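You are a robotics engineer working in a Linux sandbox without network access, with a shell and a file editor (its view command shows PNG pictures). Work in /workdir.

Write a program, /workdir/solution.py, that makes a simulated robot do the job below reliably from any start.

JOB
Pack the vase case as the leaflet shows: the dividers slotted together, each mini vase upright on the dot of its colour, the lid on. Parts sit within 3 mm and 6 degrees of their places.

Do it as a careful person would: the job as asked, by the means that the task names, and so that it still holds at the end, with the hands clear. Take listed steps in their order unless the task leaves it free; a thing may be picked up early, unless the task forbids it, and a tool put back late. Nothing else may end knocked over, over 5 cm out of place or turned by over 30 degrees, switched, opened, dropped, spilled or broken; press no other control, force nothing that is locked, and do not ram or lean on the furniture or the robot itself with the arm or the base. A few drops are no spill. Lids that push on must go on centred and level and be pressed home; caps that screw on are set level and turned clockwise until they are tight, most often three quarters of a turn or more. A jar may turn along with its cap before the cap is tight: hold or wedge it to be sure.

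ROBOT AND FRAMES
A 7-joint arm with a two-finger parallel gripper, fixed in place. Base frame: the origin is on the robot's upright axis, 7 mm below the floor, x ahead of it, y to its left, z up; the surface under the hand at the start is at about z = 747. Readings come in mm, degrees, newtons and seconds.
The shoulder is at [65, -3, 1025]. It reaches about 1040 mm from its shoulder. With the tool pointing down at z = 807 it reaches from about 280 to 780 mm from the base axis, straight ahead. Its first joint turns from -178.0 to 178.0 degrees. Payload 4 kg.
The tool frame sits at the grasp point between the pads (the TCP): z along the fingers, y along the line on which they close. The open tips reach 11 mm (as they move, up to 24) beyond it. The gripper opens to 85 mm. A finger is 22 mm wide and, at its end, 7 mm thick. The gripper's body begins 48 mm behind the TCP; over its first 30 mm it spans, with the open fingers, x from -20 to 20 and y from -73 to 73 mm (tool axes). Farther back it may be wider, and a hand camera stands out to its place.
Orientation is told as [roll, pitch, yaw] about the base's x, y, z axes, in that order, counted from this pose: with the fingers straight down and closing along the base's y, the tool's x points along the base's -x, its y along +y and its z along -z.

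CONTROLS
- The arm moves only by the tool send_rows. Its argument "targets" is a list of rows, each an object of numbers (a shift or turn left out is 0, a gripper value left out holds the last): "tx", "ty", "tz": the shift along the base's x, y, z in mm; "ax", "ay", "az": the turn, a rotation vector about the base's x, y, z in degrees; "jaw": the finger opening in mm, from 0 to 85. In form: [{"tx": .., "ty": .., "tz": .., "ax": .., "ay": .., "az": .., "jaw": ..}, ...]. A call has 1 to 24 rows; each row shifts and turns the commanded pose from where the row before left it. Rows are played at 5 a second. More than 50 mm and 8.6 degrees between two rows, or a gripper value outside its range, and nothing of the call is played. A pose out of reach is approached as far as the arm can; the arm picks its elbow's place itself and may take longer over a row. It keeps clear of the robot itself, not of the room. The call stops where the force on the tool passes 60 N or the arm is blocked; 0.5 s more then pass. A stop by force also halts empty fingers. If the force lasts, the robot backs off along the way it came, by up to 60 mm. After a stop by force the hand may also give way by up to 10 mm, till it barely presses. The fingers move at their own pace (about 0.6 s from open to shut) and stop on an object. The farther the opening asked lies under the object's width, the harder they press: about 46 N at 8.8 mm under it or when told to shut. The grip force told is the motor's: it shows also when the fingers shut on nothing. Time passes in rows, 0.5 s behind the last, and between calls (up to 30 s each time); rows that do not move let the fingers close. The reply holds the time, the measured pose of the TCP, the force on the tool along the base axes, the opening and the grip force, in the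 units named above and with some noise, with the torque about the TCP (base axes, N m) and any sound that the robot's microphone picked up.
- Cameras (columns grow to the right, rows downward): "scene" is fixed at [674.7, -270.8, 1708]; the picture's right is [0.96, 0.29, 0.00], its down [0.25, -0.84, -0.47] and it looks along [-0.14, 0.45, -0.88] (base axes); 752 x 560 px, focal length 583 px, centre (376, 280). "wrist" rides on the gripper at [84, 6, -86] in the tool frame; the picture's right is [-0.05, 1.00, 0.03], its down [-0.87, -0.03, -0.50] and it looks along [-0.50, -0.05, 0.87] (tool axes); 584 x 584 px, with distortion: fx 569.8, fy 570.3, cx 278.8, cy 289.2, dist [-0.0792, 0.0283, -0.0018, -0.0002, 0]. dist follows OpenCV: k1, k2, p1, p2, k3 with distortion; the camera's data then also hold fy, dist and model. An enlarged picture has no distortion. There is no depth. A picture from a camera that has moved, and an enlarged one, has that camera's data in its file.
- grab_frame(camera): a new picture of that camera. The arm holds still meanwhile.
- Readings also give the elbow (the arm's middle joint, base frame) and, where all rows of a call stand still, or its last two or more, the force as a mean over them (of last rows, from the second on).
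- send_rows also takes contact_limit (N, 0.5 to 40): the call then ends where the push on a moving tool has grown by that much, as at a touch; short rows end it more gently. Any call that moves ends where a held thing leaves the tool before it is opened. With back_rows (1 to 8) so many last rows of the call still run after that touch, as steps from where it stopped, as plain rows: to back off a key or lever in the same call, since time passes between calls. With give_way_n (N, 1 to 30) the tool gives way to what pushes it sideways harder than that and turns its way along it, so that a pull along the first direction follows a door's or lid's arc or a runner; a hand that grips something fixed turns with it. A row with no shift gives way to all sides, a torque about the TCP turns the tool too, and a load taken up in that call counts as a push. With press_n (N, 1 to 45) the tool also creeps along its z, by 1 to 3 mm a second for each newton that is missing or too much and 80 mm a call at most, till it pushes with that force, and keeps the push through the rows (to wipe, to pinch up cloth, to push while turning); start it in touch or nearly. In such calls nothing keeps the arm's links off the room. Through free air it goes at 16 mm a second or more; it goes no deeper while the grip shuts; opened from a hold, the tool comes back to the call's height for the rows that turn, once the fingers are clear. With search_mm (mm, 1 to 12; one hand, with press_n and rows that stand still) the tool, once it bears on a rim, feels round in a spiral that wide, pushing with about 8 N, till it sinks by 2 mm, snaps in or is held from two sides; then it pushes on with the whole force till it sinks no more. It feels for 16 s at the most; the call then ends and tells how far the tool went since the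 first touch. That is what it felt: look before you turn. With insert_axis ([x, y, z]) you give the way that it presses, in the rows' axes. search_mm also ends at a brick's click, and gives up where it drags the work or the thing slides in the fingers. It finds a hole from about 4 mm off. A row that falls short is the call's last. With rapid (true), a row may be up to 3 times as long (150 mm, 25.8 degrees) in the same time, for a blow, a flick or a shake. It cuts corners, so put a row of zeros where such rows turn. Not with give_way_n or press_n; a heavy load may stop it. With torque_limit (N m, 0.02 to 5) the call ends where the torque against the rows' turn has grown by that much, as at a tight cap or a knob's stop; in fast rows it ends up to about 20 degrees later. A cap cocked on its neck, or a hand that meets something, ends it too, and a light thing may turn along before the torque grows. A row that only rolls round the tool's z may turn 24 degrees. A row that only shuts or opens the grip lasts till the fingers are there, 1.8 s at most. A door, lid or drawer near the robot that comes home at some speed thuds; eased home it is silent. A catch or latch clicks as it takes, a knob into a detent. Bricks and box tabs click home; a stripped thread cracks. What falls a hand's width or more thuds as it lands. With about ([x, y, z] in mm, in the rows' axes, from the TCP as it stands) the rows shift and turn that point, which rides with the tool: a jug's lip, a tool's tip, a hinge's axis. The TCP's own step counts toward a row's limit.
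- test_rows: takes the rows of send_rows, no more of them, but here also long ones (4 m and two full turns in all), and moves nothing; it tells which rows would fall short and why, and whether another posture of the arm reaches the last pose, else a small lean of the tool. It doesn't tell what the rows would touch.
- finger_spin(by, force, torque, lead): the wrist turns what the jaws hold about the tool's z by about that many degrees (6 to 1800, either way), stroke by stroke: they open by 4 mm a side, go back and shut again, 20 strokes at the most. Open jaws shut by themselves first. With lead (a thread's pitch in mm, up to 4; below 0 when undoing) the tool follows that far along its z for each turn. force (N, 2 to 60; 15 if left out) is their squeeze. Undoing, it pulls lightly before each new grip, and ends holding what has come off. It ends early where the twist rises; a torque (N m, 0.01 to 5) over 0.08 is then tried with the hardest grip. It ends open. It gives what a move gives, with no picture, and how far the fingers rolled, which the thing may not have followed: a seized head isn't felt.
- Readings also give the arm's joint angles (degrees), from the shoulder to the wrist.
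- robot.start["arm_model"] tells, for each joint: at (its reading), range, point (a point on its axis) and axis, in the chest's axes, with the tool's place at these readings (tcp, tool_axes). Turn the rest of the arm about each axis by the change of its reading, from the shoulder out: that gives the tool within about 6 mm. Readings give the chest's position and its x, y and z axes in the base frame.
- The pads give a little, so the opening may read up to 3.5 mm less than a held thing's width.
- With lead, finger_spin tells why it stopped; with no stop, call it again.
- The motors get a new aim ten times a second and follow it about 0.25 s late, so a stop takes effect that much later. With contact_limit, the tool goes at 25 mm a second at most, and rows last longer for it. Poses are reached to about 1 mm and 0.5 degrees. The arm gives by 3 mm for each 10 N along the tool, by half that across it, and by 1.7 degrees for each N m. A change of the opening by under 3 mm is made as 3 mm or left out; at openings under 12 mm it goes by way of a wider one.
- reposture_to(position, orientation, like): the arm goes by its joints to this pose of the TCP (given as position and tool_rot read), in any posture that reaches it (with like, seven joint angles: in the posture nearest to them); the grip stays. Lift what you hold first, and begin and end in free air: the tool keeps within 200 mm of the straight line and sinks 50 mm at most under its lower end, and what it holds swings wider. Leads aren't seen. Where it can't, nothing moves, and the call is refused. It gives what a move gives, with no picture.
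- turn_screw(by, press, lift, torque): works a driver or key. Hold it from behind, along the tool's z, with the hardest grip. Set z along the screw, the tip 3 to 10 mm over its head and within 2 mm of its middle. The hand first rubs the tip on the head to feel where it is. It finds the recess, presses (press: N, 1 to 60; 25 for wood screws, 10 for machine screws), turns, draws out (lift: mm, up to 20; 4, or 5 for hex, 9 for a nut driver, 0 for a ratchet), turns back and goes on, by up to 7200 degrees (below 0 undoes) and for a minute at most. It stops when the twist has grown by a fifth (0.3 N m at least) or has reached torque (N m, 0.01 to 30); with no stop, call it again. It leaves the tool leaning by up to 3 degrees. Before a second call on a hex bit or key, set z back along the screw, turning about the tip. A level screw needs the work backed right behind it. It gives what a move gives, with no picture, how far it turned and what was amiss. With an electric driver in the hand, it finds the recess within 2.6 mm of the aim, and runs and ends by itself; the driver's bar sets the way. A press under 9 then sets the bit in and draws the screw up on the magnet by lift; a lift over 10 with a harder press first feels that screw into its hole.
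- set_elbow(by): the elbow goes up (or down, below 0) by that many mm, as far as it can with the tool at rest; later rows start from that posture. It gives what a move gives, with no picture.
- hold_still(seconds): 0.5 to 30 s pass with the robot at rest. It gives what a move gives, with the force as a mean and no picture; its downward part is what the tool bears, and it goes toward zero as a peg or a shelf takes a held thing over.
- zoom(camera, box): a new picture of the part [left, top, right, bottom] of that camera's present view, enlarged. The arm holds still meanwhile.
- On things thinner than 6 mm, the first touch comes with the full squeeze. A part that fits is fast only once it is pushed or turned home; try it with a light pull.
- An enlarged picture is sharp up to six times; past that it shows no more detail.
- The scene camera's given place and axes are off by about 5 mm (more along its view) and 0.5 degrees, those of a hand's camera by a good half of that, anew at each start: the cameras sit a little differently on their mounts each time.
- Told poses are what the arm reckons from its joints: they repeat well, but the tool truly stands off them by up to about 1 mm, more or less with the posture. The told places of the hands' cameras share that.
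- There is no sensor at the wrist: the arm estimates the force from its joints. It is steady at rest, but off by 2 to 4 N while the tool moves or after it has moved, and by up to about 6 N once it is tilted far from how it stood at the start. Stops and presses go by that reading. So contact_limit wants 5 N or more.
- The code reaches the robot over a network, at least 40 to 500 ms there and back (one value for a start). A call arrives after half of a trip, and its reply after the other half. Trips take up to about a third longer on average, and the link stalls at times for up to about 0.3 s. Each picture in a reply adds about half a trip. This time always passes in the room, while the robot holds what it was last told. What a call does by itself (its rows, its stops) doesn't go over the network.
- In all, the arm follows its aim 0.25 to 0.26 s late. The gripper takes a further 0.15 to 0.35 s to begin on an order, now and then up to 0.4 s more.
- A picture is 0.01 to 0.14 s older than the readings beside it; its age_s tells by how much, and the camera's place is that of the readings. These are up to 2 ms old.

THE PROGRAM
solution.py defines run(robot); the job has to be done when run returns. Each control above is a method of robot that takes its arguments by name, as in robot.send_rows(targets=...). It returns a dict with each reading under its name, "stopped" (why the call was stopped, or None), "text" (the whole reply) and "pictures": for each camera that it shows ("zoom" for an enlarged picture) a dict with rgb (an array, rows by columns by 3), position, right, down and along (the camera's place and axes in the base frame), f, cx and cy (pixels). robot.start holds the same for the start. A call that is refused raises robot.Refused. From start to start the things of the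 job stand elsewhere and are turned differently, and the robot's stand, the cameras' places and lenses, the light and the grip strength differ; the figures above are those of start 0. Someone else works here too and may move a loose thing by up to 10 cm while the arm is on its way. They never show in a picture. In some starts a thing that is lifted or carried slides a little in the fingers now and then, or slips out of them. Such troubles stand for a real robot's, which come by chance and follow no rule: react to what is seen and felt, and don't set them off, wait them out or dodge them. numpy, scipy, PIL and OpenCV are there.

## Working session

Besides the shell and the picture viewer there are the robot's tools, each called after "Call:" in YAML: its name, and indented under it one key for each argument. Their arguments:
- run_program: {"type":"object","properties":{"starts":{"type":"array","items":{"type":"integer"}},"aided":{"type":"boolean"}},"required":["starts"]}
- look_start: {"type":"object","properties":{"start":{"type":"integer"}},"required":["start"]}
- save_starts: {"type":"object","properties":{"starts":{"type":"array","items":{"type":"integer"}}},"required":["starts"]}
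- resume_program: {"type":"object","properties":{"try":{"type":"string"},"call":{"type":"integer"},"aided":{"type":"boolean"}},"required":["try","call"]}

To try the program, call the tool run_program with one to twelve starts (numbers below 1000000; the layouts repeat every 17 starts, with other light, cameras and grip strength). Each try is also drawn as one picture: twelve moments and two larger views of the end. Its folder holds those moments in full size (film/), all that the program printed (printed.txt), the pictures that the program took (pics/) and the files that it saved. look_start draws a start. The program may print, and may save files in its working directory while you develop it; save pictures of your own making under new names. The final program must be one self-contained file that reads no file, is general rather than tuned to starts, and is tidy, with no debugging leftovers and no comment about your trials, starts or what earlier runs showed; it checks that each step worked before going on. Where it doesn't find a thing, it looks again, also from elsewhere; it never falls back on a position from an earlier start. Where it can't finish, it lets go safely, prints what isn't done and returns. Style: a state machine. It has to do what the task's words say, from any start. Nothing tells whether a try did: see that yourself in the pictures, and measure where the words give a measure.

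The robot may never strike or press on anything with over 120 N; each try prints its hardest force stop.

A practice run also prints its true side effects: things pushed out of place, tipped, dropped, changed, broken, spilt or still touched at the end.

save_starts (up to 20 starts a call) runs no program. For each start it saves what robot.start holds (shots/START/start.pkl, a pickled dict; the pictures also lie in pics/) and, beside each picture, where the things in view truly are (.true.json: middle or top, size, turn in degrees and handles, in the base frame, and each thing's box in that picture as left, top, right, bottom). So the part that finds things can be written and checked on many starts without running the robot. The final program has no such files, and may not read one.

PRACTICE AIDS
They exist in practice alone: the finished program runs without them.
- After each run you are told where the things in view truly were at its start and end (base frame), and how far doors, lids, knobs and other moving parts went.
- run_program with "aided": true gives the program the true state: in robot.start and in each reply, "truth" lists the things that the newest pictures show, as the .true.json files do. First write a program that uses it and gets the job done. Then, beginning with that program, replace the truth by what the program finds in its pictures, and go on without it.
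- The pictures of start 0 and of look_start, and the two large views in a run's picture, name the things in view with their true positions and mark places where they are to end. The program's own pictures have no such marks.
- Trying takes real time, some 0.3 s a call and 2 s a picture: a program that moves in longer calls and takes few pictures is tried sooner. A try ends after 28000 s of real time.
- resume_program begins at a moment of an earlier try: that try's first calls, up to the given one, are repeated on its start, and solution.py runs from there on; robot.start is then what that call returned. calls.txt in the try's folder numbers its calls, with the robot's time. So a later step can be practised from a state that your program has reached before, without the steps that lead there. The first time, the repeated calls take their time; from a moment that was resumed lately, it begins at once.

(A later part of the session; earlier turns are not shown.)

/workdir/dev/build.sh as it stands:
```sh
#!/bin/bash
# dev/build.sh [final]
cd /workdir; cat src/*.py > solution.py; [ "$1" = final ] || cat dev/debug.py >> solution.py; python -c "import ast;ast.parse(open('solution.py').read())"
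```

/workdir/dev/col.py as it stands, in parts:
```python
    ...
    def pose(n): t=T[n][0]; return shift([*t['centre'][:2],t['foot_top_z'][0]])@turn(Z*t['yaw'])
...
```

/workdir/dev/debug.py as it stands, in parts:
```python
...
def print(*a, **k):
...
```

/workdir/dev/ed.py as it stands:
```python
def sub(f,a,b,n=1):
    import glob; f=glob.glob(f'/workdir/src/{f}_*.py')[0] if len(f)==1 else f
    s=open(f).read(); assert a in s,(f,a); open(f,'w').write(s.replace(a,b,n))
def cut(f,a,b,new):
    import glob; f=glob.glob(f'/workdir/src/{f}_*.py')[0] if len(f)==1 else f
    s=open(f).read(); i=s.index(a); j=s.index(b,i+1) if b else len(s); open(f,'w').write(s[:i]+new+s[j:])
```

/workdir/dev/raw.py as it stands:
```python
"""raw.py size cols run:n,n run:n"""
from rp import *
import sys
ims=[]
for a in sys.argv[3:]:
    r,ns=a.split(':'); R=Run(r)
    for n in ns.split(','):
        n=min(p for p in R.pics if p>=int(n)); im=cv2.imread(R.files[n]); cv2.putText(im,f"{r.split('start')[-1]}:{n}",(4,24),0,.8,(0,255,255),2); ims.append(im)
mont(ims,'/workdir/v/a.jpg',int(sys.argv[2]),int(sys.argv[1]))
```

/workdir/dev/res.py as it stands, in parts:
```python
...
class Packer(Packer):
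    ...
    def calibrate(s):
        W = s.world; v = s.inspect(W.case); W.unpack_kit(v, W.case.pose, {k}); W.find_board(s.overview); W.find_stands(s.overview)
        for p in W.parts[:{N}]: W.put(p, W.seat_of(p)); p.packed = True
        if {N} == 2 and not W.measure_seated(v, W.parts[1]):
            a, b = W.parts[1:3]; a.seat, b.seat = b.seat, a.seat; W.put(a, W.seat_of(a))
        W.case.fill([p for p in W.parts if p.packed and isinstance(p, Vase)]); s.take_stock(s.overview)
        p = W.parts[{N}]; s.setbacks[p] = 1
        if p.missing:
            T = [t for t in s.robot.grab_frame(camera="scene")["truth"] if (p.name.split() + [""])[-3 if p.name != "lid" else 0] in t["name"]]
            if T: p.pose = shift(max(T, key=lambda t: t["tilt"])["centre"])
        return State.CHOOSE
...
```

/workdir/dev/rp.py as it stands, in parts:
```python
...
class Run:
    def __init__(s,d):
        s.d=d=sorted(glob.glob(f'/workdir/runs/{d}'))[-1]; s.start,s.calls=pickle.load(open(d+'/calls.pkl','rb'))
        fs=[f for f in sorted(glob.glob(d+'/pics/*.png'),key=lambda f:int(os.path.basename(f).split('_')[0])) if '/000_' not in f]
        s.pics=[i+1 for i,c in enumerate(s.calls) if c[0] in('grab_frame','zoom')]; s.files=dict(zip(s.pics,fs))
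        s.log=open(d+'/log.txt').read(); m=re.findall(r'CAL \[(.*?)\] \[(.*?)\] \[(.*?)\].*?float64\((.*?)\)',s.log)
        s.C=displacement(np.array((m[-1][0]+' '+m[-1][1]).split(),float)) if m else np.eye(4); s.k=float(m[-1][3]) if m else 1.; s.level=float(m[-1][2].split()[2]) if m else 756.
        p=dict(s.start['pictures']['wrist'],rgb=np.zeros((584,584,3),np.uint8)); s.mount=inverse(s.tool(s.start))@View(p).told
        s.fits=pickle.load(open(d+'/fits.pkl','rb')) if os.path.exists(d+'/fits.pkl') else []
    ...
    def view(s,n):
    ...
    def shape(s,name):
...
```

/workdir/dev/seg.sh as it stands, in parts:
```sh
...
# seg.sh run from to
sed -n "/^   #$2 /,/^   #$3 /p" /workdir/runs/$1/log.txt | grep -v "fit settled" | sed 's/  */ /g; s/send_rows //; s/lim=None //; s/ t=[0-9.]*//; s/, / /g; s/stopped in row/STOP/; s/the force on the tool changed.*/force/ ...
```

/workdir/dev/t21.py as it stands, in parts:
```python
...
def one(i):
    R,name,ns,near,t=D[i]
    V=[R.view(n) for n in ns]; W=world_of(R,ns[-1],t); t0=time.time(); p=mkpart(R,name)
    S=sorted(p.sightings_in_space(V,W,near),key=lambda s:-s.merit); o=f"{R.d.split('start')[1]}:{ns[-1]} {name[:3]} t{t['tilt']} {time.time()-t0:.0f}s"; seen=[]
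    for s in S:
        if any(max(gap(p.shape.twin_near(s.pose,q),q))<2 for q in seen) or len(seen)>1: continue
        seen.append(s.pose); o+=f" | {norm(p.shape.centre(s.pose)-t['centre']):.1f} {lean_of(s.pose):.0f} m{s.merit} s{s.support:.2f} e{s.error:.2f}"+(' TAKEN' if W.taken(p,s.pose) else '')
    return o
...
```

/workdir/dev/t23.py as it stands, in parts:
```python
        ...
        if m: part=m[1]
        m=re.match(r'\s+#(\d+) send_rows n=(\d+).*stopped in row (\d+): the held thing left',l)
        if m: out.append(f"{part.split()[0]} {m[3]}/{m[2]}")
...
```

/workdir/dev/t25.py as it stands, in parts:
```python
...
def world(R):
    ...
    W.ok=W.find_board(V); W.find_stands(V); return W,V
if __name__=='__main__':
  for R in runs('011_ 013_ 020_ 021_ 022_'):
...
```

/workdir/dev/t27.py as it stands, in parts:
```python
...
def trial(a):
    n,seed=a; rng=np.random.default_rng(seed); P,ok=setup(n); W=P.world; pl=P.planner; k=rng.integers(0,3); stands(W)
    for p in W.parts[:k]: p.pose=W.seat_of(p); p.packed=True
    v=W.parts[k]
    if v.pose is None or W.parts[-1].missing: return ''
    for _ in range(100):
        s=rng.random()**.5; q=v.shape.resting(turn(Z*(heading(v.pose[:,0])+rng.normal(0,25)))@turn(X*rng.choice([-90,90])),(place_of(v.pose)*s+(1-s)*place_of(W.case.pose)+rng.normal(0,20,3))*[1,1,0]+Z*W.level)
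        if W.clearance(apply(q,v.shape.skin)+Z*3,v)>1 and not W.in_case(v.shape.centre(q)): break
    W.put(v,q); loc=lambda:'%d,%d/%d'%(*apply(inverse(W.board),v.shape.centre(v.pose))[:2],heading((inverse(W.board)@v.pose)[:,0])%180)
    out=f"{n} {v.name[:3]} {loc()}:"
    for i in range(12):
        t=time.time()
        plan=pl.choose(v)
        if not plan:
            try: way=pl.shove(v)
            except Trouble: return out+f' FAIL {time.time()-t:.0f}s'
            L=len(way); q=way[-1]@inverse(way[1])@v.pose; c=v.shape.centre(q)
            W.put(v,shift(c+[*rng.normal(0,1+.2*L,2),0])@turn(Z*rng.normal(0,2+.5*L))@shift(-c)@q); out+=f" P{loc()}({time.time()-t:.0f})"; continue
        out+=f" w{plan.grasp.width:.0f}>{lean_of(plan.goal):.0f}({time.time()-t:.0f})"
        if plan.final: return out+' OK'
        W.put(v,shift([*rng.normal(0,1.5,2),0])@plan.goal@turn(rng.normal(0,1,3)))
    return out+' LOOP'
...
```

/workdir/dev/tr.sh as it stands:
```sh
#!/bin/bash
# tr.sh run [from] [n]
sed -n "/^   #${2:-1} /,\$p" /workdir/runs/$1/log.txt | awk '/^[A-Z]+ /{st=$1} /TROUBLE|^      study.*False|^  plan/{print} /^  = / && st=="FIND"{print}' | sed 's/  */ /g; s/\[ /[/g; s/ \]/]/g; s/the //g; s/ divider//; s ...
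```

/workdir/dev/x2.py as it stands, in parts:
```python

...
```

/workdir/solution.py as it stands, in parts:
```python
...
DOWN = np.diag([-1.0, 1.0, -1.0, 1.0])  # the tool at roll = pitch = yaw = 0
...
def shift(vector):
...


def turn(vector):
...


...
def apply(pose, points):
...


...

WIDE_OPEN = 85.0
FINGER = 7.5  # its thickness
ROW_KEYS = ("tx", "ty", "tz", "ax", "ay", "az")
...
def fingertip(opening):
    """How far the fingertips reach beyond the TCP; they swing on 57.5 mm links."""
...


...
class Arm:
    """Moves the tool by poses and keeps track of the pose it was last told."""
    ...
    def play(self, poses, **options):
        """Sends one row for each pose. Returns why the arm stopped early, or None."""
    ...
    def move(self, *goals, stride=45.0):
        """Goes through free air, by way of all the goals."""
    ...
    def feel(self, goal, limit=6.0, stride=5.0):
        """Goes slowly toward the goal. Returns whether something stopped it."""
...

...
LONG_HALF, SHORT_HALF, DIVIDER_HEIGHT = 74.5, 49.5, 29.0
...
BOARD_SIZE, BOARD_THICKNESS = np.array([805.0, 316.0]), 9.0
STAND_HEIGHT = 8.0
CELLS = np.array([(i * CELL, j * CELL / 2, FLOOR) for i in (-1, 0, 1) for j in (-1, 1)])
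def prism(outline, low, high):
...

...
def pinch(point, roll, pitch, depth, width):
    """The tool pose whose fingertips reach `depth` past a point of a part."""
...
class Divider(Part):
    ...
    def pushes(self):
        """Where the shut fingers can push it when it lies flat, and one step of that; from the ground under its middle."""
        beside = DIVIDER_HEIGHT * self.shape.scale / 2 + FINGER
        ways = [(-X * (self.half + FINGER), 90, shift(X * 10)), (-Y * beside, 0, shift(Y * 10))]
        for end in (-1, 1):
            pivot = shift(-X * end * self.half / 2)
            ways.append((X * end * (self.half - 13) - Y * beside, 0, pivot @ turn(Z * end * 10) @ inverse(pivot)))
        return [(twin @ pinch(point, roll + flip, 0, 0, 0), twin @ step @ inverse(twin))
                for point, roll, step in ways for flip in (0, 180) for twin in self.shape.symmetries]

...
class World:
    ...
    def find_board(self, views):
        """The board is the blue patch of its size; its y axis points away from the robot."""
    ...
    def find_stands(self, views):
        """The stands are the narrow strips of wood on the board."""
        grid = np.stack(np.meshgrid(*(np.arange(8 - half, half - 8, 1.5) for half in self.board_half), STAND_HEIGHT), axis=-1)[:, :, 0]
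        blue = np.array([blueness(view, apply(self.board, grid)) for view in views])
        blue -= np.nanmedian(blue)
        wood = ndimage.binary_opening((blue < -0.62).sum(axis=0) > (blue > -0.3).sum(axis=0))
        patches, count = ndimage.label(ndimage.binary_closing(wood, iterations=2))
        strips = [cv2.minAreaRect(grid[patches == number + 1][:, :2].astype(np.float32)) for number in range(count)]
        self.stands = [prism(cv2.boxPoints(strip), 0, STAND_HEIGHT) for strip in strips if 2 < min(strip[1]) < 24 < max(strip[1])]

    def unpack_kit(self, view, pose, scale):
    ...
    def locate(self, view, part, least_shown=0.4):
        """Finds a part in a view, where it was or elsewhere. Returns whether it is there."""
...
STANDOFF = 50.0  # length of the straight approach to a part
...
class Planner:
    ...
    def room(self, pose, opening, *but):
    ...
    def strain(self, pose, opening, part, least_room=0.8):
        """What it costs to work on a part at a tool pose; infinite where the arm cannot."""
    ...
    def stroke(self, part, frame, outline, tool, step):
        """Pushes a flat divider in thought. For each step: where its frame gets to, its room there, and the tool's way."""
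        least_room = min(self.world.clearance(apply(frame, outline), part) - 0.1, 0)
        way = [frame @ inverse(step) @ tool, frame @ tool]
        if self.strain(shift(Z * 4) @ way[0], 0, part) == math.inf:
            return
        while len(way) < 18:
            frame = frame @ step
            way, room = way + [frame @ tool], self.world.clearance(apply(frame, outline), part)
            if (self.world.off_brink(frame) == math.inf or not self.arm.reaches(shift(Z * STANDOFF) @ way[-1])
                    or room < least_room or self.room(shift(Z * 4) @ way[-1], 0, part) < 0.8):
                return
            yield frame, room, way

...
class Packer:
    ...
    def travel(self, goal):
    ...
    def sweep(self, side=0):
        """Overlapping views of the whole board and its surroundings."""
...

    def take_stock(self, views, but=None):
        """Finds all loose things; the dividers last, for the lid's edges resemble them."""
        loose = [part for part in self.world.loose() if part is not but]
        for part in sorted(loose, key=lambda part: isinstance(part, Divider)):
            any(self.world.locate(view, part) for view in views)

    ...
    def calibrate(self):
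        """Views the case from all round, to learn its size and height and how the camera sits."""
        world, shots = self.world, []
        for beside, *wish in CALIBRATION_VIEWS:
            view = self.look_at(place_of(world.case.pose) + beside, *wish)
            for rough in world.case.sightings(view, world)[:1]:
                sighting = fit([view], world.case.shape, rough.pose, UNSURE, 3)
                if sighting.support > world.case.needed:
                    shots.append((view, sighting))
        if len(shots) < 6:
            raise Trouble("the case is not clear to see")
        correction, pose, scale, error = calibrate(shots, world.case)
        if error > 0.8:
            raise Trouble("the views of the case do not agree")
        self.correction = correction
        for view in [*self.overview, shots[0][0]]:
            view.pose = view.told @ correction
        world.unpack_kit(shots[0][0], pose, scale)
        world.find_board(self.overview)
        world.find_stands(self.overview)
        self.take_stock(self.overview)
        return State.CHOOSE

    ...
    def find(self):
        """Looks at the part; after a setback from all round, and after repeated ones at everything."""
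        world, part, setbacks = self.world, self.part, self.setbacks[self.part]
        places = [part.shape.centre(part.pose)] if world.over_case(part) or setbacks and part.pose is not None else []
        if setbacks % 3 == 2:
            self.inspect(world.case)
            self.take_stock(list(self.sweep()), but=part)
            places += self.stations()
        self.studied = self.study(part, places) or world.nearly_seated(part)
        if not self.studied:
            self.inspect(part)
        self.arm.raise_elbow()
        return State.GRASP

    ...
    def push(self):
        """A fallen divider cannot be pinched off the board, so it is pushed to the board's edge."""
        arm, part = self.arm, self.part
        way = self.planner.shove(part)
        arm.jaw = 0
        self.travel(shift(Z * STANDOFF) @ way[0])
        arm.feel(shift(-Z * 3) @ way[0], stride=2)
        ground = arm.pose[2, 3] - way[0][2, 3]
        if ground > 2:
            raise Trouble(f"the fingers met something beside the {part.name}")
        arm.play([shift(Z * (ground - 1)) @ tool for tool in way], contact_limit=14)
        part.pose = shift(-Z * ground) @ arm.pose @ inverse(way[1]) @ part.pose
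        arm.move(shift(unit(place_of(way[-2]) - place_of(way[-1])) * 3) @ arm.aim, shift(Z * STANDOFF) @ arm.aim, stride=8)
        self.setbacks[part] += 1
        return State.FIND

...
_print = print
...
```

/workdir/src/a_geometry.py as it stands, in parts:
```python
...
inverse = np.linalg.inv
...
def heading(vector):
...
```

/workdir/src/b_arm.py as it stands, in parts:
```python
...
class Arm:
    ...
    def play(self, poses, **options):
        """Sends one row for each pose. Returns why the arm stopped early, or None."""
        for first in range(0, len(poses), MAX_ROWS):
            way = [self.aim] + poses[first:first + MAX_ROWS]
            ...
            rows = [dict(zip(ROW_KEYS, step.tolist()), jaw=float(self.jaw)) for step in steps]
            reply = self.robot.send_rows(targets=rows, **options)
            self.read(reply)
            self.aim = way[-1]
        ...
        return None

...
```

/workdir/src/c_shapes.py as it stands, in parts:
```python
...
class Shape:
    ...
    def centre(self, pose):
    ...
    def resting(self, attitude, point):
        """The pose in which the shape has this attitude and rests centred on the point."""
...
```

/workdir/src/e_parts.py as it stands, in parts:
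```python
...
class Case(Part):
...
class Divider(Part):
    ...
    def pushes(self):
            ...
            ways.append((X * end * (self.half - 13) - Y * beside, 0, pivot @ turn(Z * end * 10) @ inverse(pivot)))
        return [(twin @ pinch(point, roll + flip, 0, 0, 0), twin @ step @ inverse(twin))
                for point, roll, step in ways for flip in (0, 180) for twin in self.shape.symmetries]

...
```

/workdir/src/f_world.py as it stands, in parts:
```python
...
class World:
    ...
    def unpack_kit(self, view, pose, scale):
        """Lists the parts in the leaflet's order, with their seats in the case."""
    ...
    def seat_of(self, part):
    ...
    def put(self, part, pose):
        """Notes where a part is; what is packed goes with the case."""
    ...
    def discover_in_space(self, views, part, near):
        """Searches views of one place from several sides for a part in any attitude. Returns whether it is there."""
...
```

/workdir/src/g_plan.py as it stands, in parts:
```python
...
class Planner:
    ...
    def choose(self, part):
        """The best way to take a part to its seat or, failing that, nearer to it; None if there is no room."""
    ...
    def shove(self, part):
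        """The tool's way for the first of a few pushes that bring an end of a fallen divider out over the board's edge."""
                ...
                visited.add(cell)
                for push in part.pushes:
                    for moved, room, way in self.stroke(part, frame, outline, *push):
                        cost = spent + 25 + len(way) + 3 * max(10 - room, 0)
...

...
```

```bash
cd /workdir; dev/tr.sh 030_start131 1 34; cd dev;  python res.py 022_start13 2 && echo "MAX_SETBACKS = 10" >> ../solution.py
```

```text
 = second [470 549 747] ERR [0 -0 -0] yaw 0 lean 90/90
 = second [349 654 747] ERR [0 0 -0] yaw -0 lean 90/90
 = second [335 666 747] ERR [0 0 -0] yaw -0 lean 90/90
 plan [36 19 14] pitch 90 w 28 bank 0 False [236 445 792]
 = second [237 446 795] ERR [0 -0 0] yaw -0 lean 95/90
 plan [33 -0 38] pitch 0 w 2 bank -16 True [472 368 752]
```

Call:
resume_program:
  try: "022_start13"
  call: 90
  aided: true

```text
start 13: the program ran to its end; ended at 722 s after 172 calls; force stops 0; side effects: none; picture: runs/031_start13/film.png
truly, at the start (base frame, mm): vase case middle [329.0, 328.0, 774.0], turned 84.0 degrees; long divider middle [446.0, 484.0, 772.0], turned 141.0 degrees; short divider middle [280.0, 604.0, 772.0], turned 140.0 degrees; short divider middle [294.0, 633.0, 772.0], turned 158.0 degrees; red mini vase middle [670.0, 376.0, 785.0], turned 111.0 degrees; orange mini vase middle [246.0, 454.0, 785.0], turned 139.0 degrees; yellow mini vase middle [532.0, 257.0, 785.0], turned -7.0 degrees; green mini vase middle [664.0, 104.0, 785.0], turned -40.0 degrees; blue mini vase middle [569.0, 84.0, 785.0], turned 87.0 degrees; purple mini vase middle [644.0, 204.0, 785.0], turned -117.0 degrees;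 clear case lid middle [128.0, 504.0, 789.0], turned 65.0 degrees; blue project board middle [404.0, 419.0, 757.0], turned -40.0 degrees
truly, at the end (base frame, mm): vase case middle [350.0, 308.0, 774.0], turned 83.0 degrees; long divider middle [350.0, 308.0, 778.0], turned 83.0 degrees; short divider middle [283.0, 526.0, 759.0], turned 106.0 degrees; short divider middle [353.0, 333.0, 778.0], turned 174.0 degrees; red mini vase middle [691.0, 352.0, 785.0], turned 110.0 degrees; orange mini vase middle [268.0, 434.0, 785.0], turned 139.0 degrees; yellow mini vase middle [552.0, 235.0, 785.0], turned -8.0 degrees; green mini vase middle [683.0, 80.0, 785.0], turned -41.0 degrees; blue mini vase middle [587.0, 61.0, 785.0], turned 86.0 degrees; purple mini vase middle [664.0, 181.0, 785.0], turned -118.0 degrees; clear case lid middle [151.0, 485.0, 789.0], turned 64.0 degrees; blue project board middle [425.0, 398.0, 757.0], turned -40.0 degrees; vase case leaflet middle [531.0, 699.0, 881.0], turned -44.0 degrees
Not done: second short divider, yellow vase, orange vase, red vase, purple vase, blue vase, green vase, lid
```

```bash
cd /workdir; dev/tr.sh 031_start13 1 34
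```

```text
 = second [276 603 770] ERR [0 -0 0] yaw 0 lean 114/111
 = second [293 540 758] ERR [1 -0 -0] yaw -0 lean 90/90
 = second [298 529 758] ERR [1 -0 -0] yaw -0 lean 90/90
 = second [298 530 758] ERR [1 0 -0] yaw -0 lean 90/90
 = second [298 529 758] ERR [1 -0 -0] yaw -0 lean 90/90
 = second [298 529 758] ERR [1 -0 -0] yaw -0 lean 90/90
 = second [298 529 758] ERR [1 -0 -0] yaw -0 lean 90/90
 = second [298 529 758] ERR [1 -0 -0] yaw -0 lean 90/90
 = second [298 529 758] ERR [1 -0 -0] yaw -0 lean 90/90
```

```bash
cd /workdir && awk '/^PUSH/{p=1;n++} /^FIND/{p=0} p&&n<=4' runs/031_start13/log.txt | sed 's/  */ /g; s/send_rows //; s/lim=None //; s/ t=[0-9.]*//; s/, / /g; s/stopped in row/STOP/; s/the force on the tool changed.*/force/' | cut -c1-130; grep -n "pic" runs/031_start13/log.txt | sed -n 6,16p | tr '\n' ' '
```

```text
PUSH second short divider cpu 19
 #25 n=8 p=[216.5 636.2 831.2] r=[0.2 -0.1 -129.8] F=[-0.6 1.6 2.0] w=0.0 68.6N 
 #26 n=24 lim=6.0 p=[215.9 636.7 783.1] r=[0.2 -0.1 -129.8] F=[0.4 0.3 1.1] w=0.0 68.5N 
 #27 n=3 lim=6.0 p=[215.9 636.2 780.9] r=[0.2 0.0 -129.8] F=[-0.2 -1.3 4.8] w=0.0 67.6N 
 #28 n=8 lim=14 p=[265.9 595.6 782.6] r=[-0.5 0.3 -129.4] F=[-4.5 4.6 5.7] w=0.0 67.7N 
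 #29 n=8 p=[270.1 591.4 829.3] r=[0.1 0.0 -129.7] F=[-0.2 -0.1 -0.9] w=0.0 68.0N 
PUSH second short divider cpu 45
 #47 n=20 p=[263.0 603.2 831.9] r=[0.0 0.1 13.7] F=[-0.7 2.1 0.4] w=0.0 68.1N 
 #48 n=24 lim=6.0 p=[263.4 603.1 783.9] r=[0.0 0.0 13.7] F=[-0.8 0.4 1.6] w=0.0 68.4N 
 #49 n=3 lim=6.0 p=[263.4 603.2 780.7] r=[0.1 0.1 13.7] F=[-1.8 -1.6 5.6] w=0.0 69.5N 
 #50 n=5 lim=14 p=[272.5 565.6 782.7] r=[0.4 0.0 13.7] F=[-0.3 3.8 5.0] w=0.0 85.0N 
 #51 n=8 p=[273.0 564.4 829.0] r=[0.1 0.0 13.7] F=[-0.9 1.7 0.4] w=0.0 68.3N 
PUSH second short divider cpu 59
 #62 n=8 p=[261.6 486.2 831.2] r=[-0.2 0.1 -84.3] F=[-0.6 1.0 0.8] w=0.0 67.7N 
 #63 n=24 lim=6.0 p=[261.2 486.0 783.2] r=[-0.2 0.1 -84.3] F=[-1.4 -0.1 0.8] w=0.0 67.5N 
 #64 n=3 lim=6.0 p=[261.2 486.3 780.8] r=[-0.2 0.1 -84.3] F=[-1.8 -0.8 1.7] w=0.0 68.1N STOP 3: force
 REFUSED row 2 steps farther than a row can; nothing moved
RECOVER second short divider cpu 63
 #66 n=1 p=[261.2 486.4 780.8] r=[-0.2 0.1 -84.3] F=[-1.7 -0.6 1.2] w=0.0 68.1N 
 #67 n=4 p=[261.2 485.8 811.2] r=[-0.2 0.1 -84.3] F=[-0.2 0.4 0.5] w=0.0 68.3N 
CHOOSE second short divider cpu 63
PUSH second short divider cpu 75
 #77 n=8 p=[262.0 487.3 831.6] r=[-0.1 -0.2 -84.1] F=[-0.2 1.1 0.7] w=0.0 68.1N 
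 #78 n=24 lim=6.0 p=[261.2 486.2 782.8] r=[-0.1 -0.2 -84.2] F=[-1.9 0.4 1.5] w=0.0 67.6N 
 #79 n=3 lim=6.0 p=[261.5 486.0 781.1] r=[-0.1 -0.2 -84.2] F=[-2.2 0.0 1.6] w=0.0 67.6N STOP 3: force
 REFUSED row 2 steps farther than a row can; nothing moved
RECOVER second short divider cpu 80
 #81 n=1 p=[261.6 486.2 781.1] r=[-0.1 -0.2 -84.2] F=[-2.0 0.4 1.2] w=0.0 68.2N 
 #82 n=4 p=[261.2 486.4 811.0] r=[-0.1 -0.1 -84.2] F=[-1.6 2.1 0.3] w=0.0 68.1N 
CHOOSE second short divider cpu 80
17:   #14 pic 6 60:   #15 pic 7 65:   #17 pic 8 67:   #19 pic 9 69:   #21 pic 10 71:   #23 pic 11 85:   #31 pic 12 89:   #33 pic 13 91:   #35 pic 14 93:   #37 pic 15 142:   #39 pic 16 
```

```bash
cd /workdir && for r in 029_start131 030_start131; do grep -B1 "lim=14" runs/$r/log.txt | sed 's/  */ /g; s/send_rows //; s/lim=None //; s/ t=[0-9.]*//; s/, / /g; s/stopped in row/STOP/; s/the force on the tool changed.*/force/' | cut -c1-130; done; cd dev; python raw.py 400 4 031_start13:23,37,45,59
```

```text
 #27 n=3 lim=6.0 p=[530.1 517.1 771.2] r=[-0.2 0.1 -130.8] F=[-0.5 -1.1 2.1] w=0.0 43.7N STOP 3: force
 #28 n=20 lim=14 p=[386.4 642.3 770.9] r=[0.0 0.1 -130.8] F=[2.7 -3.6 3.0] w=0.0 43.2N 
 #27 n=4 lim=6.0 p=[530.7 517.0 771.1] r=[-0.1 0.0 -131.1] F=[-0.8 -1.2 0.7] w=0.0 43.2N STOP 4: force
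 #28 n=18 lim=14 p=[401.3 629.4 770.9] r=[-0.1 -0.3 -131.1] F=[2.4 -3.0 5.2] w=0.0 49.8N 
--
 #49 n=5 lim=6.0 p=[409.6 621.2 771.1] r=[0.3 -0.1 -131.3] F=[-0.1 -1.7 1.2] w=0.0 43.5N STOP 4: force
 #50 n=4 lim=14 p=[387.2 640.9 771.2] r=[0.4 0.0 -131.3] F=[1.7 -4.6 2.0] w=0.0 43.2N 
```

View /workdir/v/a.jpg

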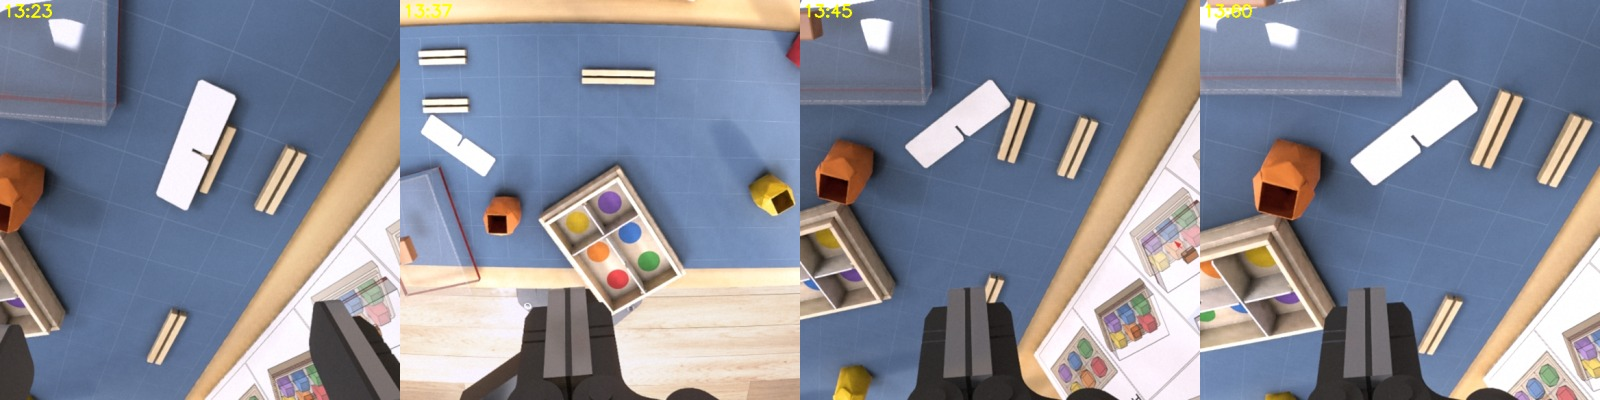

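```bash
cd /workdir && cat > dev/x4.py <<'E'

def run(robot):
    arm=Arm(robot); O=open('o.txt','w')
    def truth():
        T=robot.grab_frame(camera="wrist")['truth']; return [t for t in T if 'divider' in t['name'] and t['tilt']>30][0],[t['centre'][:2] for t in T if 'board' in t['name']]
    G=757.0; arm.jaw=0; c=np.array([284,526,G]); yaw=106.
    for sgn,jaw,press,stride in [(1,0,1,5),(-1,3,1,5),(1,3,.3,5),(-1,0,.3,2),(1,3,.3,2),(-1,3,-.3,5),(1,0,-.3,5),(-1,0,1,5)]:
        n=apply(turn(Z*yaw),-Y)*sgn; T=shift(c*[1,1,0]-n*32+Z*(G+fingertip(jaw)))@turn(Z*(yaw-180))@DOWN
        arm.jaw=jaw; arm.move(shift(Z*60)@T); arm.move(shift(Z*8)@T,stride=8); st=arm.feel(shift(-Z*3)@T,stride=1); z0=arm.pose[2,3]
        T[2,3]=z0-press; arm.play([T]); s=f"jaw{jaw} press{press} v{stride} z0 {z0:.1f} {st} F{arm.force[2]:.0f}:"
        for d in (12,24):
            arm.feel(shift(n*d)@T,limit=14,stride=stride); s+=f" dz{arm.pose[2,3]-z0:.1f} F{-arm.force@n:.0f},{arm.force[2]:.0f} w{arm.opening} q{arm.squeeze:.0f}|"
        arm.move(shift(-n*3)@arm.aim,shift(Z*90)@arm.aim,stride=15); t,b=truth(); c2=np.array(t['centre'])
        _print(s,'moved',round((c2-c)@n,1),t['yaw'],b,file=O,flush=True); c=c2; yaw=t['yaw']%180
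E
dev/build.sh; cat dev/x4.py >> solution.py
```

```text
(no output)
```

Call:
resume_program:
  try: "031_start13"
  call: 59
  aided: true

```text
start 13: the program crashed; ended at 141 s after 8 calls; force stops 0; side effects: case cross1 is still touched; picture: runs/032_start13/film.png
truly, at the start (base frame, mm): vase case middle [329.0, 328.0, 774.0], turned 84.0 degrees; long divider middle [446.0, 484.0, 772.0], turned 141.0 degrees; short divider middle [280.0, 604.0, 772.0], turned 140.0 degrees; short divider middle [294.0, 633.0, 772.0], turned 158.0 degrees; red mini vase middle [670.0, 376.0, 785.0], turned 111.0 degrees; orange mini vase middle [246.0, 454.0, 785.0], turned 139.0 degrees; yellow mini vase middle [532.0, 257.0, 785.0], turned -7.0 degrees; green mini vase middle [664.0, 104.0, 785.0], turned -40.0 degrees; blue mini vase middle [569.0, 84.0, 785.0], turned 87.0 degrees; purple mini vase middle [644.0, 204.0, 785.0], turned -117.0 degrees; clear case lid middle [128.0, 504.0, 789.0], turned 65.0 degrees; blue project board middle [404.0, 419.0, 757.0], turned -40.0 degrees
truly, at the end (base frame, mm): vase case middle [329.0, 329.0, 774.0], turned 84.0 degrees; long divider middle [329.0, 328.0, 778.0], turned 84.0 degrees; short divider middle [280.0, 604.0, 772.0], turned 140.0 degrees; short divider middle [282.0, 499.0, 862.0], turned -74.0 degrees; red mini vase middle [670.0, 376.0, 785.0], turned 110.0 degrees; orange mini vase middle [244.0, 455.0, 785.0], turned 142.0 degrees; yellow mini vase middle [532.0, 257.0, 785.0], turned -7.0 degrees; green mini vase middle [664.0, 104.0, 785.0], turned -40.0 degrees; blue mini vase middle [569.0, 84.0, 785.0], turned 87.0 degrees; purple mini vase middle [644.0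, 204.0, 785.0], turned -117.0 degrees; clear case lid middle [128.0, 504.0, 789.0], turned 65.0 degrees; blue project board middle [404.0, 419.0, 757.0], turned -40.0 degrees; vase case leaflet middle [531.0, 699.0, 881.0], turned -44.0 degrees
Traceback (most recent call last):
  File "solution.py", line 2115, in run
    arm.move(shift(-n*3)@arm.aim,shift(Z*90)@arm.aim,stride=15); t,b=truth(); c2=np.array(t['centre'])
                                                                     ~~~~~^^
  File "solution.py", line 2107, in truth
    T=robot.grab_frame(camera="wrist")['truth']; return [t for t in T if 'divider' in t['name'] and t['tilt']>30][0],[t['centre'][:2] for t in T if 'board' in t['name']]
                                                        ~~~~~~~~~~~~~~~~~~~~~~~~~~~~~~~~~~~~~~~~~~~~~~~~~~~~~~~~~^^^
IndexError: list index out of range
```

```bash
cd /workdir && cat runs/032*/o.txt; head -3 runs/031*/calls.txt | cut -c1-100; wc -l runs/031*/calls.txt
```

```text
1 0.2 s grab_frame
2 4.9 s send_rows
3 5.2 s grab_frame
255 runs/031_start13/calls.txt
```

Call:
resume_program:
  try: "031_start13"
  call: 149
  aided: true

```text
start 13: the program crashed; ended at 394 s after 18 calls; force stops 1, the hardest at 65 N; side effects: case lid is still touched; picture: runs/033_start13/film.png
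truly, at the start (base frame, mm): vase case middle [329.0, 328.0, 774.0], turned 84.0 degrees; long divider middle [446.0, 484.0, 772.0], turned 141.0 degrees; short divider middle [280.0, 604.0, 772.0], turned 140.0 degrees; short divider middle [294.0, 633.0, 772.0], turned 158.0 degrees; red mini vase middle [670.0, 376.0, 785.0], turned 111.0 degrees; orange mini vase middle [246.0, 454.0, 785.0], turned 139.0 degrees; yellow mini vase middle [532.0, 257.0, 785.0], turned -7.0 degrees; green mini vase middle [664.0, 104.0, 785.0], turned -40.0 degrees; blue mini vase middle [569.0, 84.0, 785.0], turned 87.0 degrees; purple mini vase middle [644.0, 204.0, 785.0], turned -117.0 degrees; clear case lid middle [128.0, 504.0, 789.0], turned 65.0 degrees; blue project board middle [404.0, 419.0, 757.0], turned -40.0 degrees
truly, at the end (base frame, mm): vase case middle [350.0, 308.0, 774.0], turned 83.0 degrees; long divider middle [350.0, 308.0, 778.0], turned 83.0 degrees; short divider middle [268.0, 522.0, 759.0], turned 106.0 degrees; short divider middle [353.0, 333.0, 778.0], turned 174.0 degrees; orange mini vase middle [268.0, 435.0, 785.0], turned 139.0 degrees; yellow mini vase middle [552.0, 235.0, 785.0], turned -8.0 degrees; green mini vase middle [683.0, 80.0, 785.0], turned -41.0 degrees; blue mini vase middle [587.0, 62.0, 785.0], turned 86.0 degrees; purple mini vase middle [664.0, 181.0, 785.0], turned -118.0 degrees; clear case lid middle [151.0, 486.0, 789.0], turned 64.0 degrees; blue project board middle [425.0, 398.0, 757.0], turned -40.0 degrees; vase case leaflet middle [531.0, 699.0, 881.0], turned -44.0 degrees
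Traceback (most recent call last):
  File "solution.py", line 2111, in run
    arm.jaw=jaw; arm.move(shift(Z*60)@T); arm.move(shift(Z*8)@T,stride=8); st=arm.feel(shift(-Z*3)@T,stride=1); z0=arm.pose[2,3]
                                          ~~~~~~~~^^^^^^^^^^^^^^^^^^^^^^^
  File "solution.py", line 308, in move
    raise Trouble(f"the arm did not arrive: {reason}")
<run_path>.Trouble: the arm did not arrive: stopped in row 7: the force on the tool passed its limit at 65 N (the readings are from after the stop); the commanded pose is now the measured one
```

```bash
cd /workdir && cat runs/033*/o.txt
```

```text
jaw0 press1 v5 z0 784.6 True F3: dz-1.2 F2,-0 w0.0 q68| dz-0.7 F2,1 w0.0 q68| moved -1.0 106.0 [[425.0, 398.0]]
jaw3 press1 v5 z0 781.0 False F3: dz0.0 F-1,1 w2.0 q0| dz0.1 F-1,2 w2.0 q0| moved 15.5 106.0 [[425.0, 398.0]]
```

```bash
cd /workdir/dev && python - <<'E'
from ed import *
sub('b','WIDE_OPEN = 85.0\n','WIDE_OPEN, AJAR = 85.0, 3.0\n')
sub('e','''"""Where the shut fingers can push it when it lies flat, and one step of that; from the ground under its middle."""
        beside = DIVIDER_HEIGHT * self.shape.scale / 2 + FINGER
        ways = [(-X * (self.half + FINGER), 90,''','''"""Where a finger's back can push it when it lies flat, and one step of that; from the ground under its middle."""
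        behind, beside = np.array([self.half, DIVIDER_HEIGHT * self.shape.scale / 2]) + FINGER + AJAR / 2
        ways = [(-X * behind, 90,''')
sub('e','turn(Z * end * 10)','turn(Z * end * 8)')
sub('e','pinch(point, roll + flip, 0, 0, 0)','pinch(point, roll + flip, 0, 0, AJAR)')
sub('g','self.strain(shift(Z * 4) @ way[0], 0, part)','self.strain(shift(Z * 4) @ way[0], AJAR, part)')
sub('g','self.room(shift(Z * 4) @ way[-1], 0, part) < 0.8','self.room(shift(Z * 4) @ way[-1], AJAR, part) < 2.5')
sub('h','''        arm.jaw = 0
        self.travel(shift(Z * STANDOFF) @ way[0])''','''        arm.jaw = AJAR
        self.travel(shift(Z * STANDOFF) @ way[0])''')
sub('h','(ground - 1)) @ tool for tool in way], contact_limit=14','(ground - 0.8)) @ tool for tool in way], contact_limit=9')
sub('f','''        """The stands are the narrow strips of wood on the board."""''','''        """The stands are the narrow strips of wood on the board. Of one that seems too narrow, either side may be hidden."""''')
sub('f','''        self.stands = [prism(cv2.boxPoints(strip), 0, STAND_HEIGHT) for strip in strips if 2 < min(strip[1]) < 24 < max(strip[1])]
''','''        self.stands = [prism(cv2.boxPoints((middle, [max(side, 2 * STAND_WIDTH - side) for side in size], yaw)), 0, STAND_HEIGHT)
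                       for middle, size, yaw in strips if 5 < min(size) < 24 < max(size)]
''')
sub('c','STAND_HEIGHT = 8.0','STAND_WIDTH, STAND_HEIGHT = 15.0, 8.0')
sub('h','''            self.take_stock(list(self.sweep()), but=part)
''','''            self.overview = list(self.sweep())
            self.take_stock(but=part)
''')
sub('h','''        world.find_board(self.overview)
        world.find_stands(self.overview)
        self.take_stock(self.overview)
''','''        self.take_stock()
''')
sub('h','''    def take_stock(self, views, but=None):
        """Finds all loose things; the dividers last, for the lid's edges resemble them."""
''','''    def take_stock(self, but=None):
        """Finds the board and all loose things in the overview; the dividers last, for the lid's edges resemble them."""
        self.world.find_board(self.overview)
        self.world.find_stands(self.overview)
''')
sub('h','any(self.world.locate(view, part) for view in views)','any(self.world.locate(view, part) for view in self.overview)')
sub('res.py','s.take_stock(s.overview)','s.take_stock()')
E
python res.py 022_start13 2 && echo "MAX_SETBACKS = 14" >> ../solution.py
```

```text
(no output)
```

Call:
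resume_program:
  try: "022_start13"
  call: 90
  aided: true

```text
start 13: the program ran to its end; ended at 708 s after 189 calls; force stops 0; side effects: none; picture: runs/034_start13/film.png
truly, at the start (base frame, mm): vase case middle [329.0, 328.0, 774.0], turned 84.0 degrees; long divider middle [446.0, 484.0, 772.0], turned 141.0 degrees; short divider middle [280.0, 604.0, 772.0], turned 140.0 degrees; short divider middle [294.0, 633.0, 772.0], turned 158.0 degrees; red mini vase middle [670.0, 376.0, 785.0], turned 111.0 degrees; orange mini vase middle [246.0, 454.0, 785.0], turned 139.0 degrees; yellow mini vase middle [532.0, 257.0, 785.0], turned -7.0 degrees; green mini vase middle [664.0, 104.0, 785.0], turned -40.0 degrees; blue mini vase middle [569.0, 84.0, 785.0], turned 87.0 degrees; purple mini vase middle [644.0, 204.0, 785.0], turned -117.0 degrees; clear case lid middle [128.0, 504.0, 789.0], turned 65.0 degrees; blue project board middle [404.0, 419.0, 757.0], turned -40.0 degrees
truly, at the end (base frame, mm): vase case middle [329.0, 329.0, 774.0], turned 84.0 degrees; long divider middle [329.0, 328.0, 778.0], turned 84.0 degrees; short divider middle [268.0, 594.0, 764.0], turned 140.0 degrees; short divider middle [332.0, 354.0, 778.0], turned 174.0 degrees; red mini vase middle [670.0, 376.0, 785.0], turned 111.0 degrees; orange mini vase middle [246.0, 454.0, 785.0], turned 139.0 degrees; yellow mini vase middle [532.0, 257.0, 785.0], turned -7.0 degrees; green mini vase middle [664.0, 104.0, 785.0], turned -40.0 degrees; blue mini vase middle [569.0, 84.0, 785.0], turned 87.0 degrees; purple mini vase middle [644.0, 204.0, 785.0], turned -117.0 degrees; clear case lid middle [128.0, 504.0, 789.0], turned 65.0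 degrees; blue project board middle [404.0, 419.0, 757.0], turned -40.0 degrees; vase case leaflet middle [531.0, 699.0, 881.0], turned -44.0 degrees
Not done: second short divider, yellow vase, orange vase, red vase, purple vase, blue vase, green vase, lid
```

```bash
cd /workdir; dev/tr.sh 034_start13 1 34;  grep -B1 "lim=9" runs/034*/log.txt | grep -v "^--" | sed 's/  */ /g; s/send_rows //; s/lim=[^ ]* //; s/ t=[0-9.]*//; s/, / /g; s/stopped in row/STOP/; s/the force on the tool changed.*/force/; s/r=\[[^]]*\]//' | cut -c1-130 | head -24
```

```text
 = second [276 603 769] ERR [0 -0 -0] yaw 0 lean 114/111
 #24 push: second cannot be pushed to an edge
 = second [277 603 770] ERR [0 -0 0] yaw 0 lean 114/111
 #43 push: second cannot be pushed to an edge
 = second [276 603 770] ERR [0 -0 0] yaw 0 lean 114/111
 #54 push: second cannot be pushed to an edge
 = second [276 603 770] ERR [0 -0 0] yaw 0 lean 114/111
 #65 push: second cannot be pushed to an edge
 = second [276 603 770] ERR [0 -0 0] yaw 0 lean 114/111
 #84 push: second cannot be pushed to an edge
 = second [276 603 770] ERR [0 -0 0] yaw 0 lean 114/111
 #95 push: second cannot be pushed to an edge
 = second [276 603 770] ERR [0 -0 0] yaw 0 lean 114/111
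 #106 push: second cannot be pushed to an edge
 = second [276 603 770] ERR [0 -0 0] yaw 0 lean 114/111
 #125 push: second cannot be pushed to an edge
 = second [276 603 769] ERR [0 -0 0] yaw 0 lean 113/111
 #136 push: second cannot be pushed to an edge
 = second [276 603 769] ERR [0 -0 -0] yaw 0 lean 113/111
 #147 push: second cannot be pushed to an edge
 = second [276 603 770] ERR [0 -0 0] yaw 0 lean 114/111
 #166 push: second cannot be pushed to an edge
 = second [276 603 770] ERR [0 -0 0] yaw 0 lean 114/111
 #177 push: second cannot be pushed to an edge
 = second [276 603 770] ERR [0 -0 0] yaw 0 lean 114/111
 #188 push: second cannot be pushed to an edge
```

```bash
cd /workdir/dev && python - <<'E'
from ed import *
cut('e','        ways = [(-X * behind, 90,','        return [(twin @ pinch(point','''        ways = [(Y * aside - X * behind, 90, shift(X * 10)) for aside in (0, -9, 9)] + [(-Y * beside, 0, shift(Y * 10))]
        for end, inset in itertools.product((-1, 1), (13, 1)):
            pivot = shift(-X * end * self.half / 2)
            ways.append((X * end * (self.half - inset) - Y * beside, 0, pivot @ turn(Z * end * 8) @ inverse(pivot)))
''')
sub('g','''                for push in part.pushes:
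''','''                for push in part.pushes:
''')
E
cat > t31.py <<'E'
"""replay: world from a recorded run, study views, then plan.  t31.py run npacked firstcall"""
from t25 import *
import sys
class Rb:
    def __init__(s,st): s.start=st
def load(run,N,n0):
    R=Run(run); st=dict(R.start,pictures={'wrist':dict(R.start['pictures']['wrist'],rgb=np.zeros((584,584,3),np.uint8))}); P=Packer(Rb(st)); W=P.world
    W.level=R.level; W.case=Case(R.k); ns=[n for n in R.pics if 'wrist' in R.calls[n-1][2]['pictures'] and n>1]; P.overview=[R.view(n) for n in ns[:3]]; W.find_board(P.overview)
    c=[f for f in R.fits if f['name']=='case' and f['n']<=n0 and f['sup']>.6][-1]; W.unpack_kit(R.view(c['n']),c['pose'],R.k)
    for p in W.parts[:N]: W.put(p,W.seat_of(p)); p.packed=True
    P.take_stock(but=W.parts[N]); return R,P,W,[R.view(n) for n in ns if n>=n0][:4]
if __name__=='__main__':
    R,P,W,V=load(sys.argv[1],int(sys.argv[2]),int(sys.argv[3])); v=W.parts[int(sys.argv[2])]; W.find_stands(P.overview+V)
    t=max((t for t in V[-1].truth if 'divider' in t['name']),key=lambda t:t['tilt']); print(W.discover_in_space(V,v,np.array(t['centre'])),[np.round([*r[0],*r[1]]) for r in (cv2.minAreaRect(s.corners[:,:2].astype(np.float32)) for s in W.stands)])
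    loc=lambda:'%d,%d/%d'%(*apply(inverse(W.board),v.shape.centre(v.pose))[:2],heading((inverse(W.board)@v.pose)[:,0])%180)
    for i in range(6):
        print(loc()); t0=time.time()
        if P.planner.choose(v): print('plan'); break
        way=P.planner.shove(v); q=way[-1]@inverse(way[1])@v.pose; W.put(v,v.shape.resting(turn(Z*heading(q[:,0]))@turn(X*90),v.shape.centre(q)*[1,1,0]+Z*W.level)); print(f'{time.time()-t0:.0f}s',end=' ')
E
python t31.py 034_start13 2 16
```

```text
False []Traceback (most recent call last):
  File "/workdir/dev/t31.py", line 17, in <module>
    print(loc()); t0=time.time()
          ~~~^^
  File "/workdir/dev/t31.py", line 15, in <lambda>
    loc=lambda:'%d,%d/%d'%(*apply(inverse(W.board),v.shape.centre(v.pose))[:2],heading((inverse(W.board)@v.pose)[:,0])%180)
                                                   ~~~~~~~~~~~~~~^^^^^^^^
  File "<string>", line 438, in centre
  File "<string>", line 65, in apply
TypeError: 'NoneType' object is not subscriptable
```

```bash
cd /workdir/dev && ls ../runs/034_start13/pics | head -8 | tr '\n' ' '; grep -m12 " pic " ../runs/034_start13/log.txt | tr -s ' \n' ' '; ls ../runs/027_start13/pics | head -8 | tr '\n' ' '
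```

```text
116_wrist.json 116_wrist.png 117_wrist.json 117_wrist.png 122_scene.json 122_scene.png 124_wrist.json 124_wrist.png  #1 pic 1 #6 pic 2 #8 pic 3 #10 pic 4 #12 pic 5 #14 pic 6 #15 pic 7 #17 pic 8 #19 pic 9 #21 pic 10 #23 pic 11 #28 pic 12 000_scene.json 000_scene.png 000_wrist.json 000_wrist.png 001_scene.json 001_scene.png 003_wrist.json 003_wrist.png 
```

```bash
cd /workdir/dev && sed -i 's/s.files=dict(zip(s.pics,fs))/s.files=dict(zip(s.pics,fs[-len(s.pics):]))/' rp.py && python t31.py 034_start13 2 16 2>&1 | tail -8
```

```text
True [array([-301., -142.,   16.,   32.]), array([-215.,   64.,   18.,   58.]), array([-2., 96., 82., 15.]), array([-214.,  121.,   16.,   57.])]
-216,46/0
1s -376,45/0
0s -396,45/0
plan
```

```bash
cd /workdir && dev/build.sh && cat dev/x2.py >> solution.py && echo "MAX_SETBACKS = 14" >> solution.py
```

```text
(no output)
```

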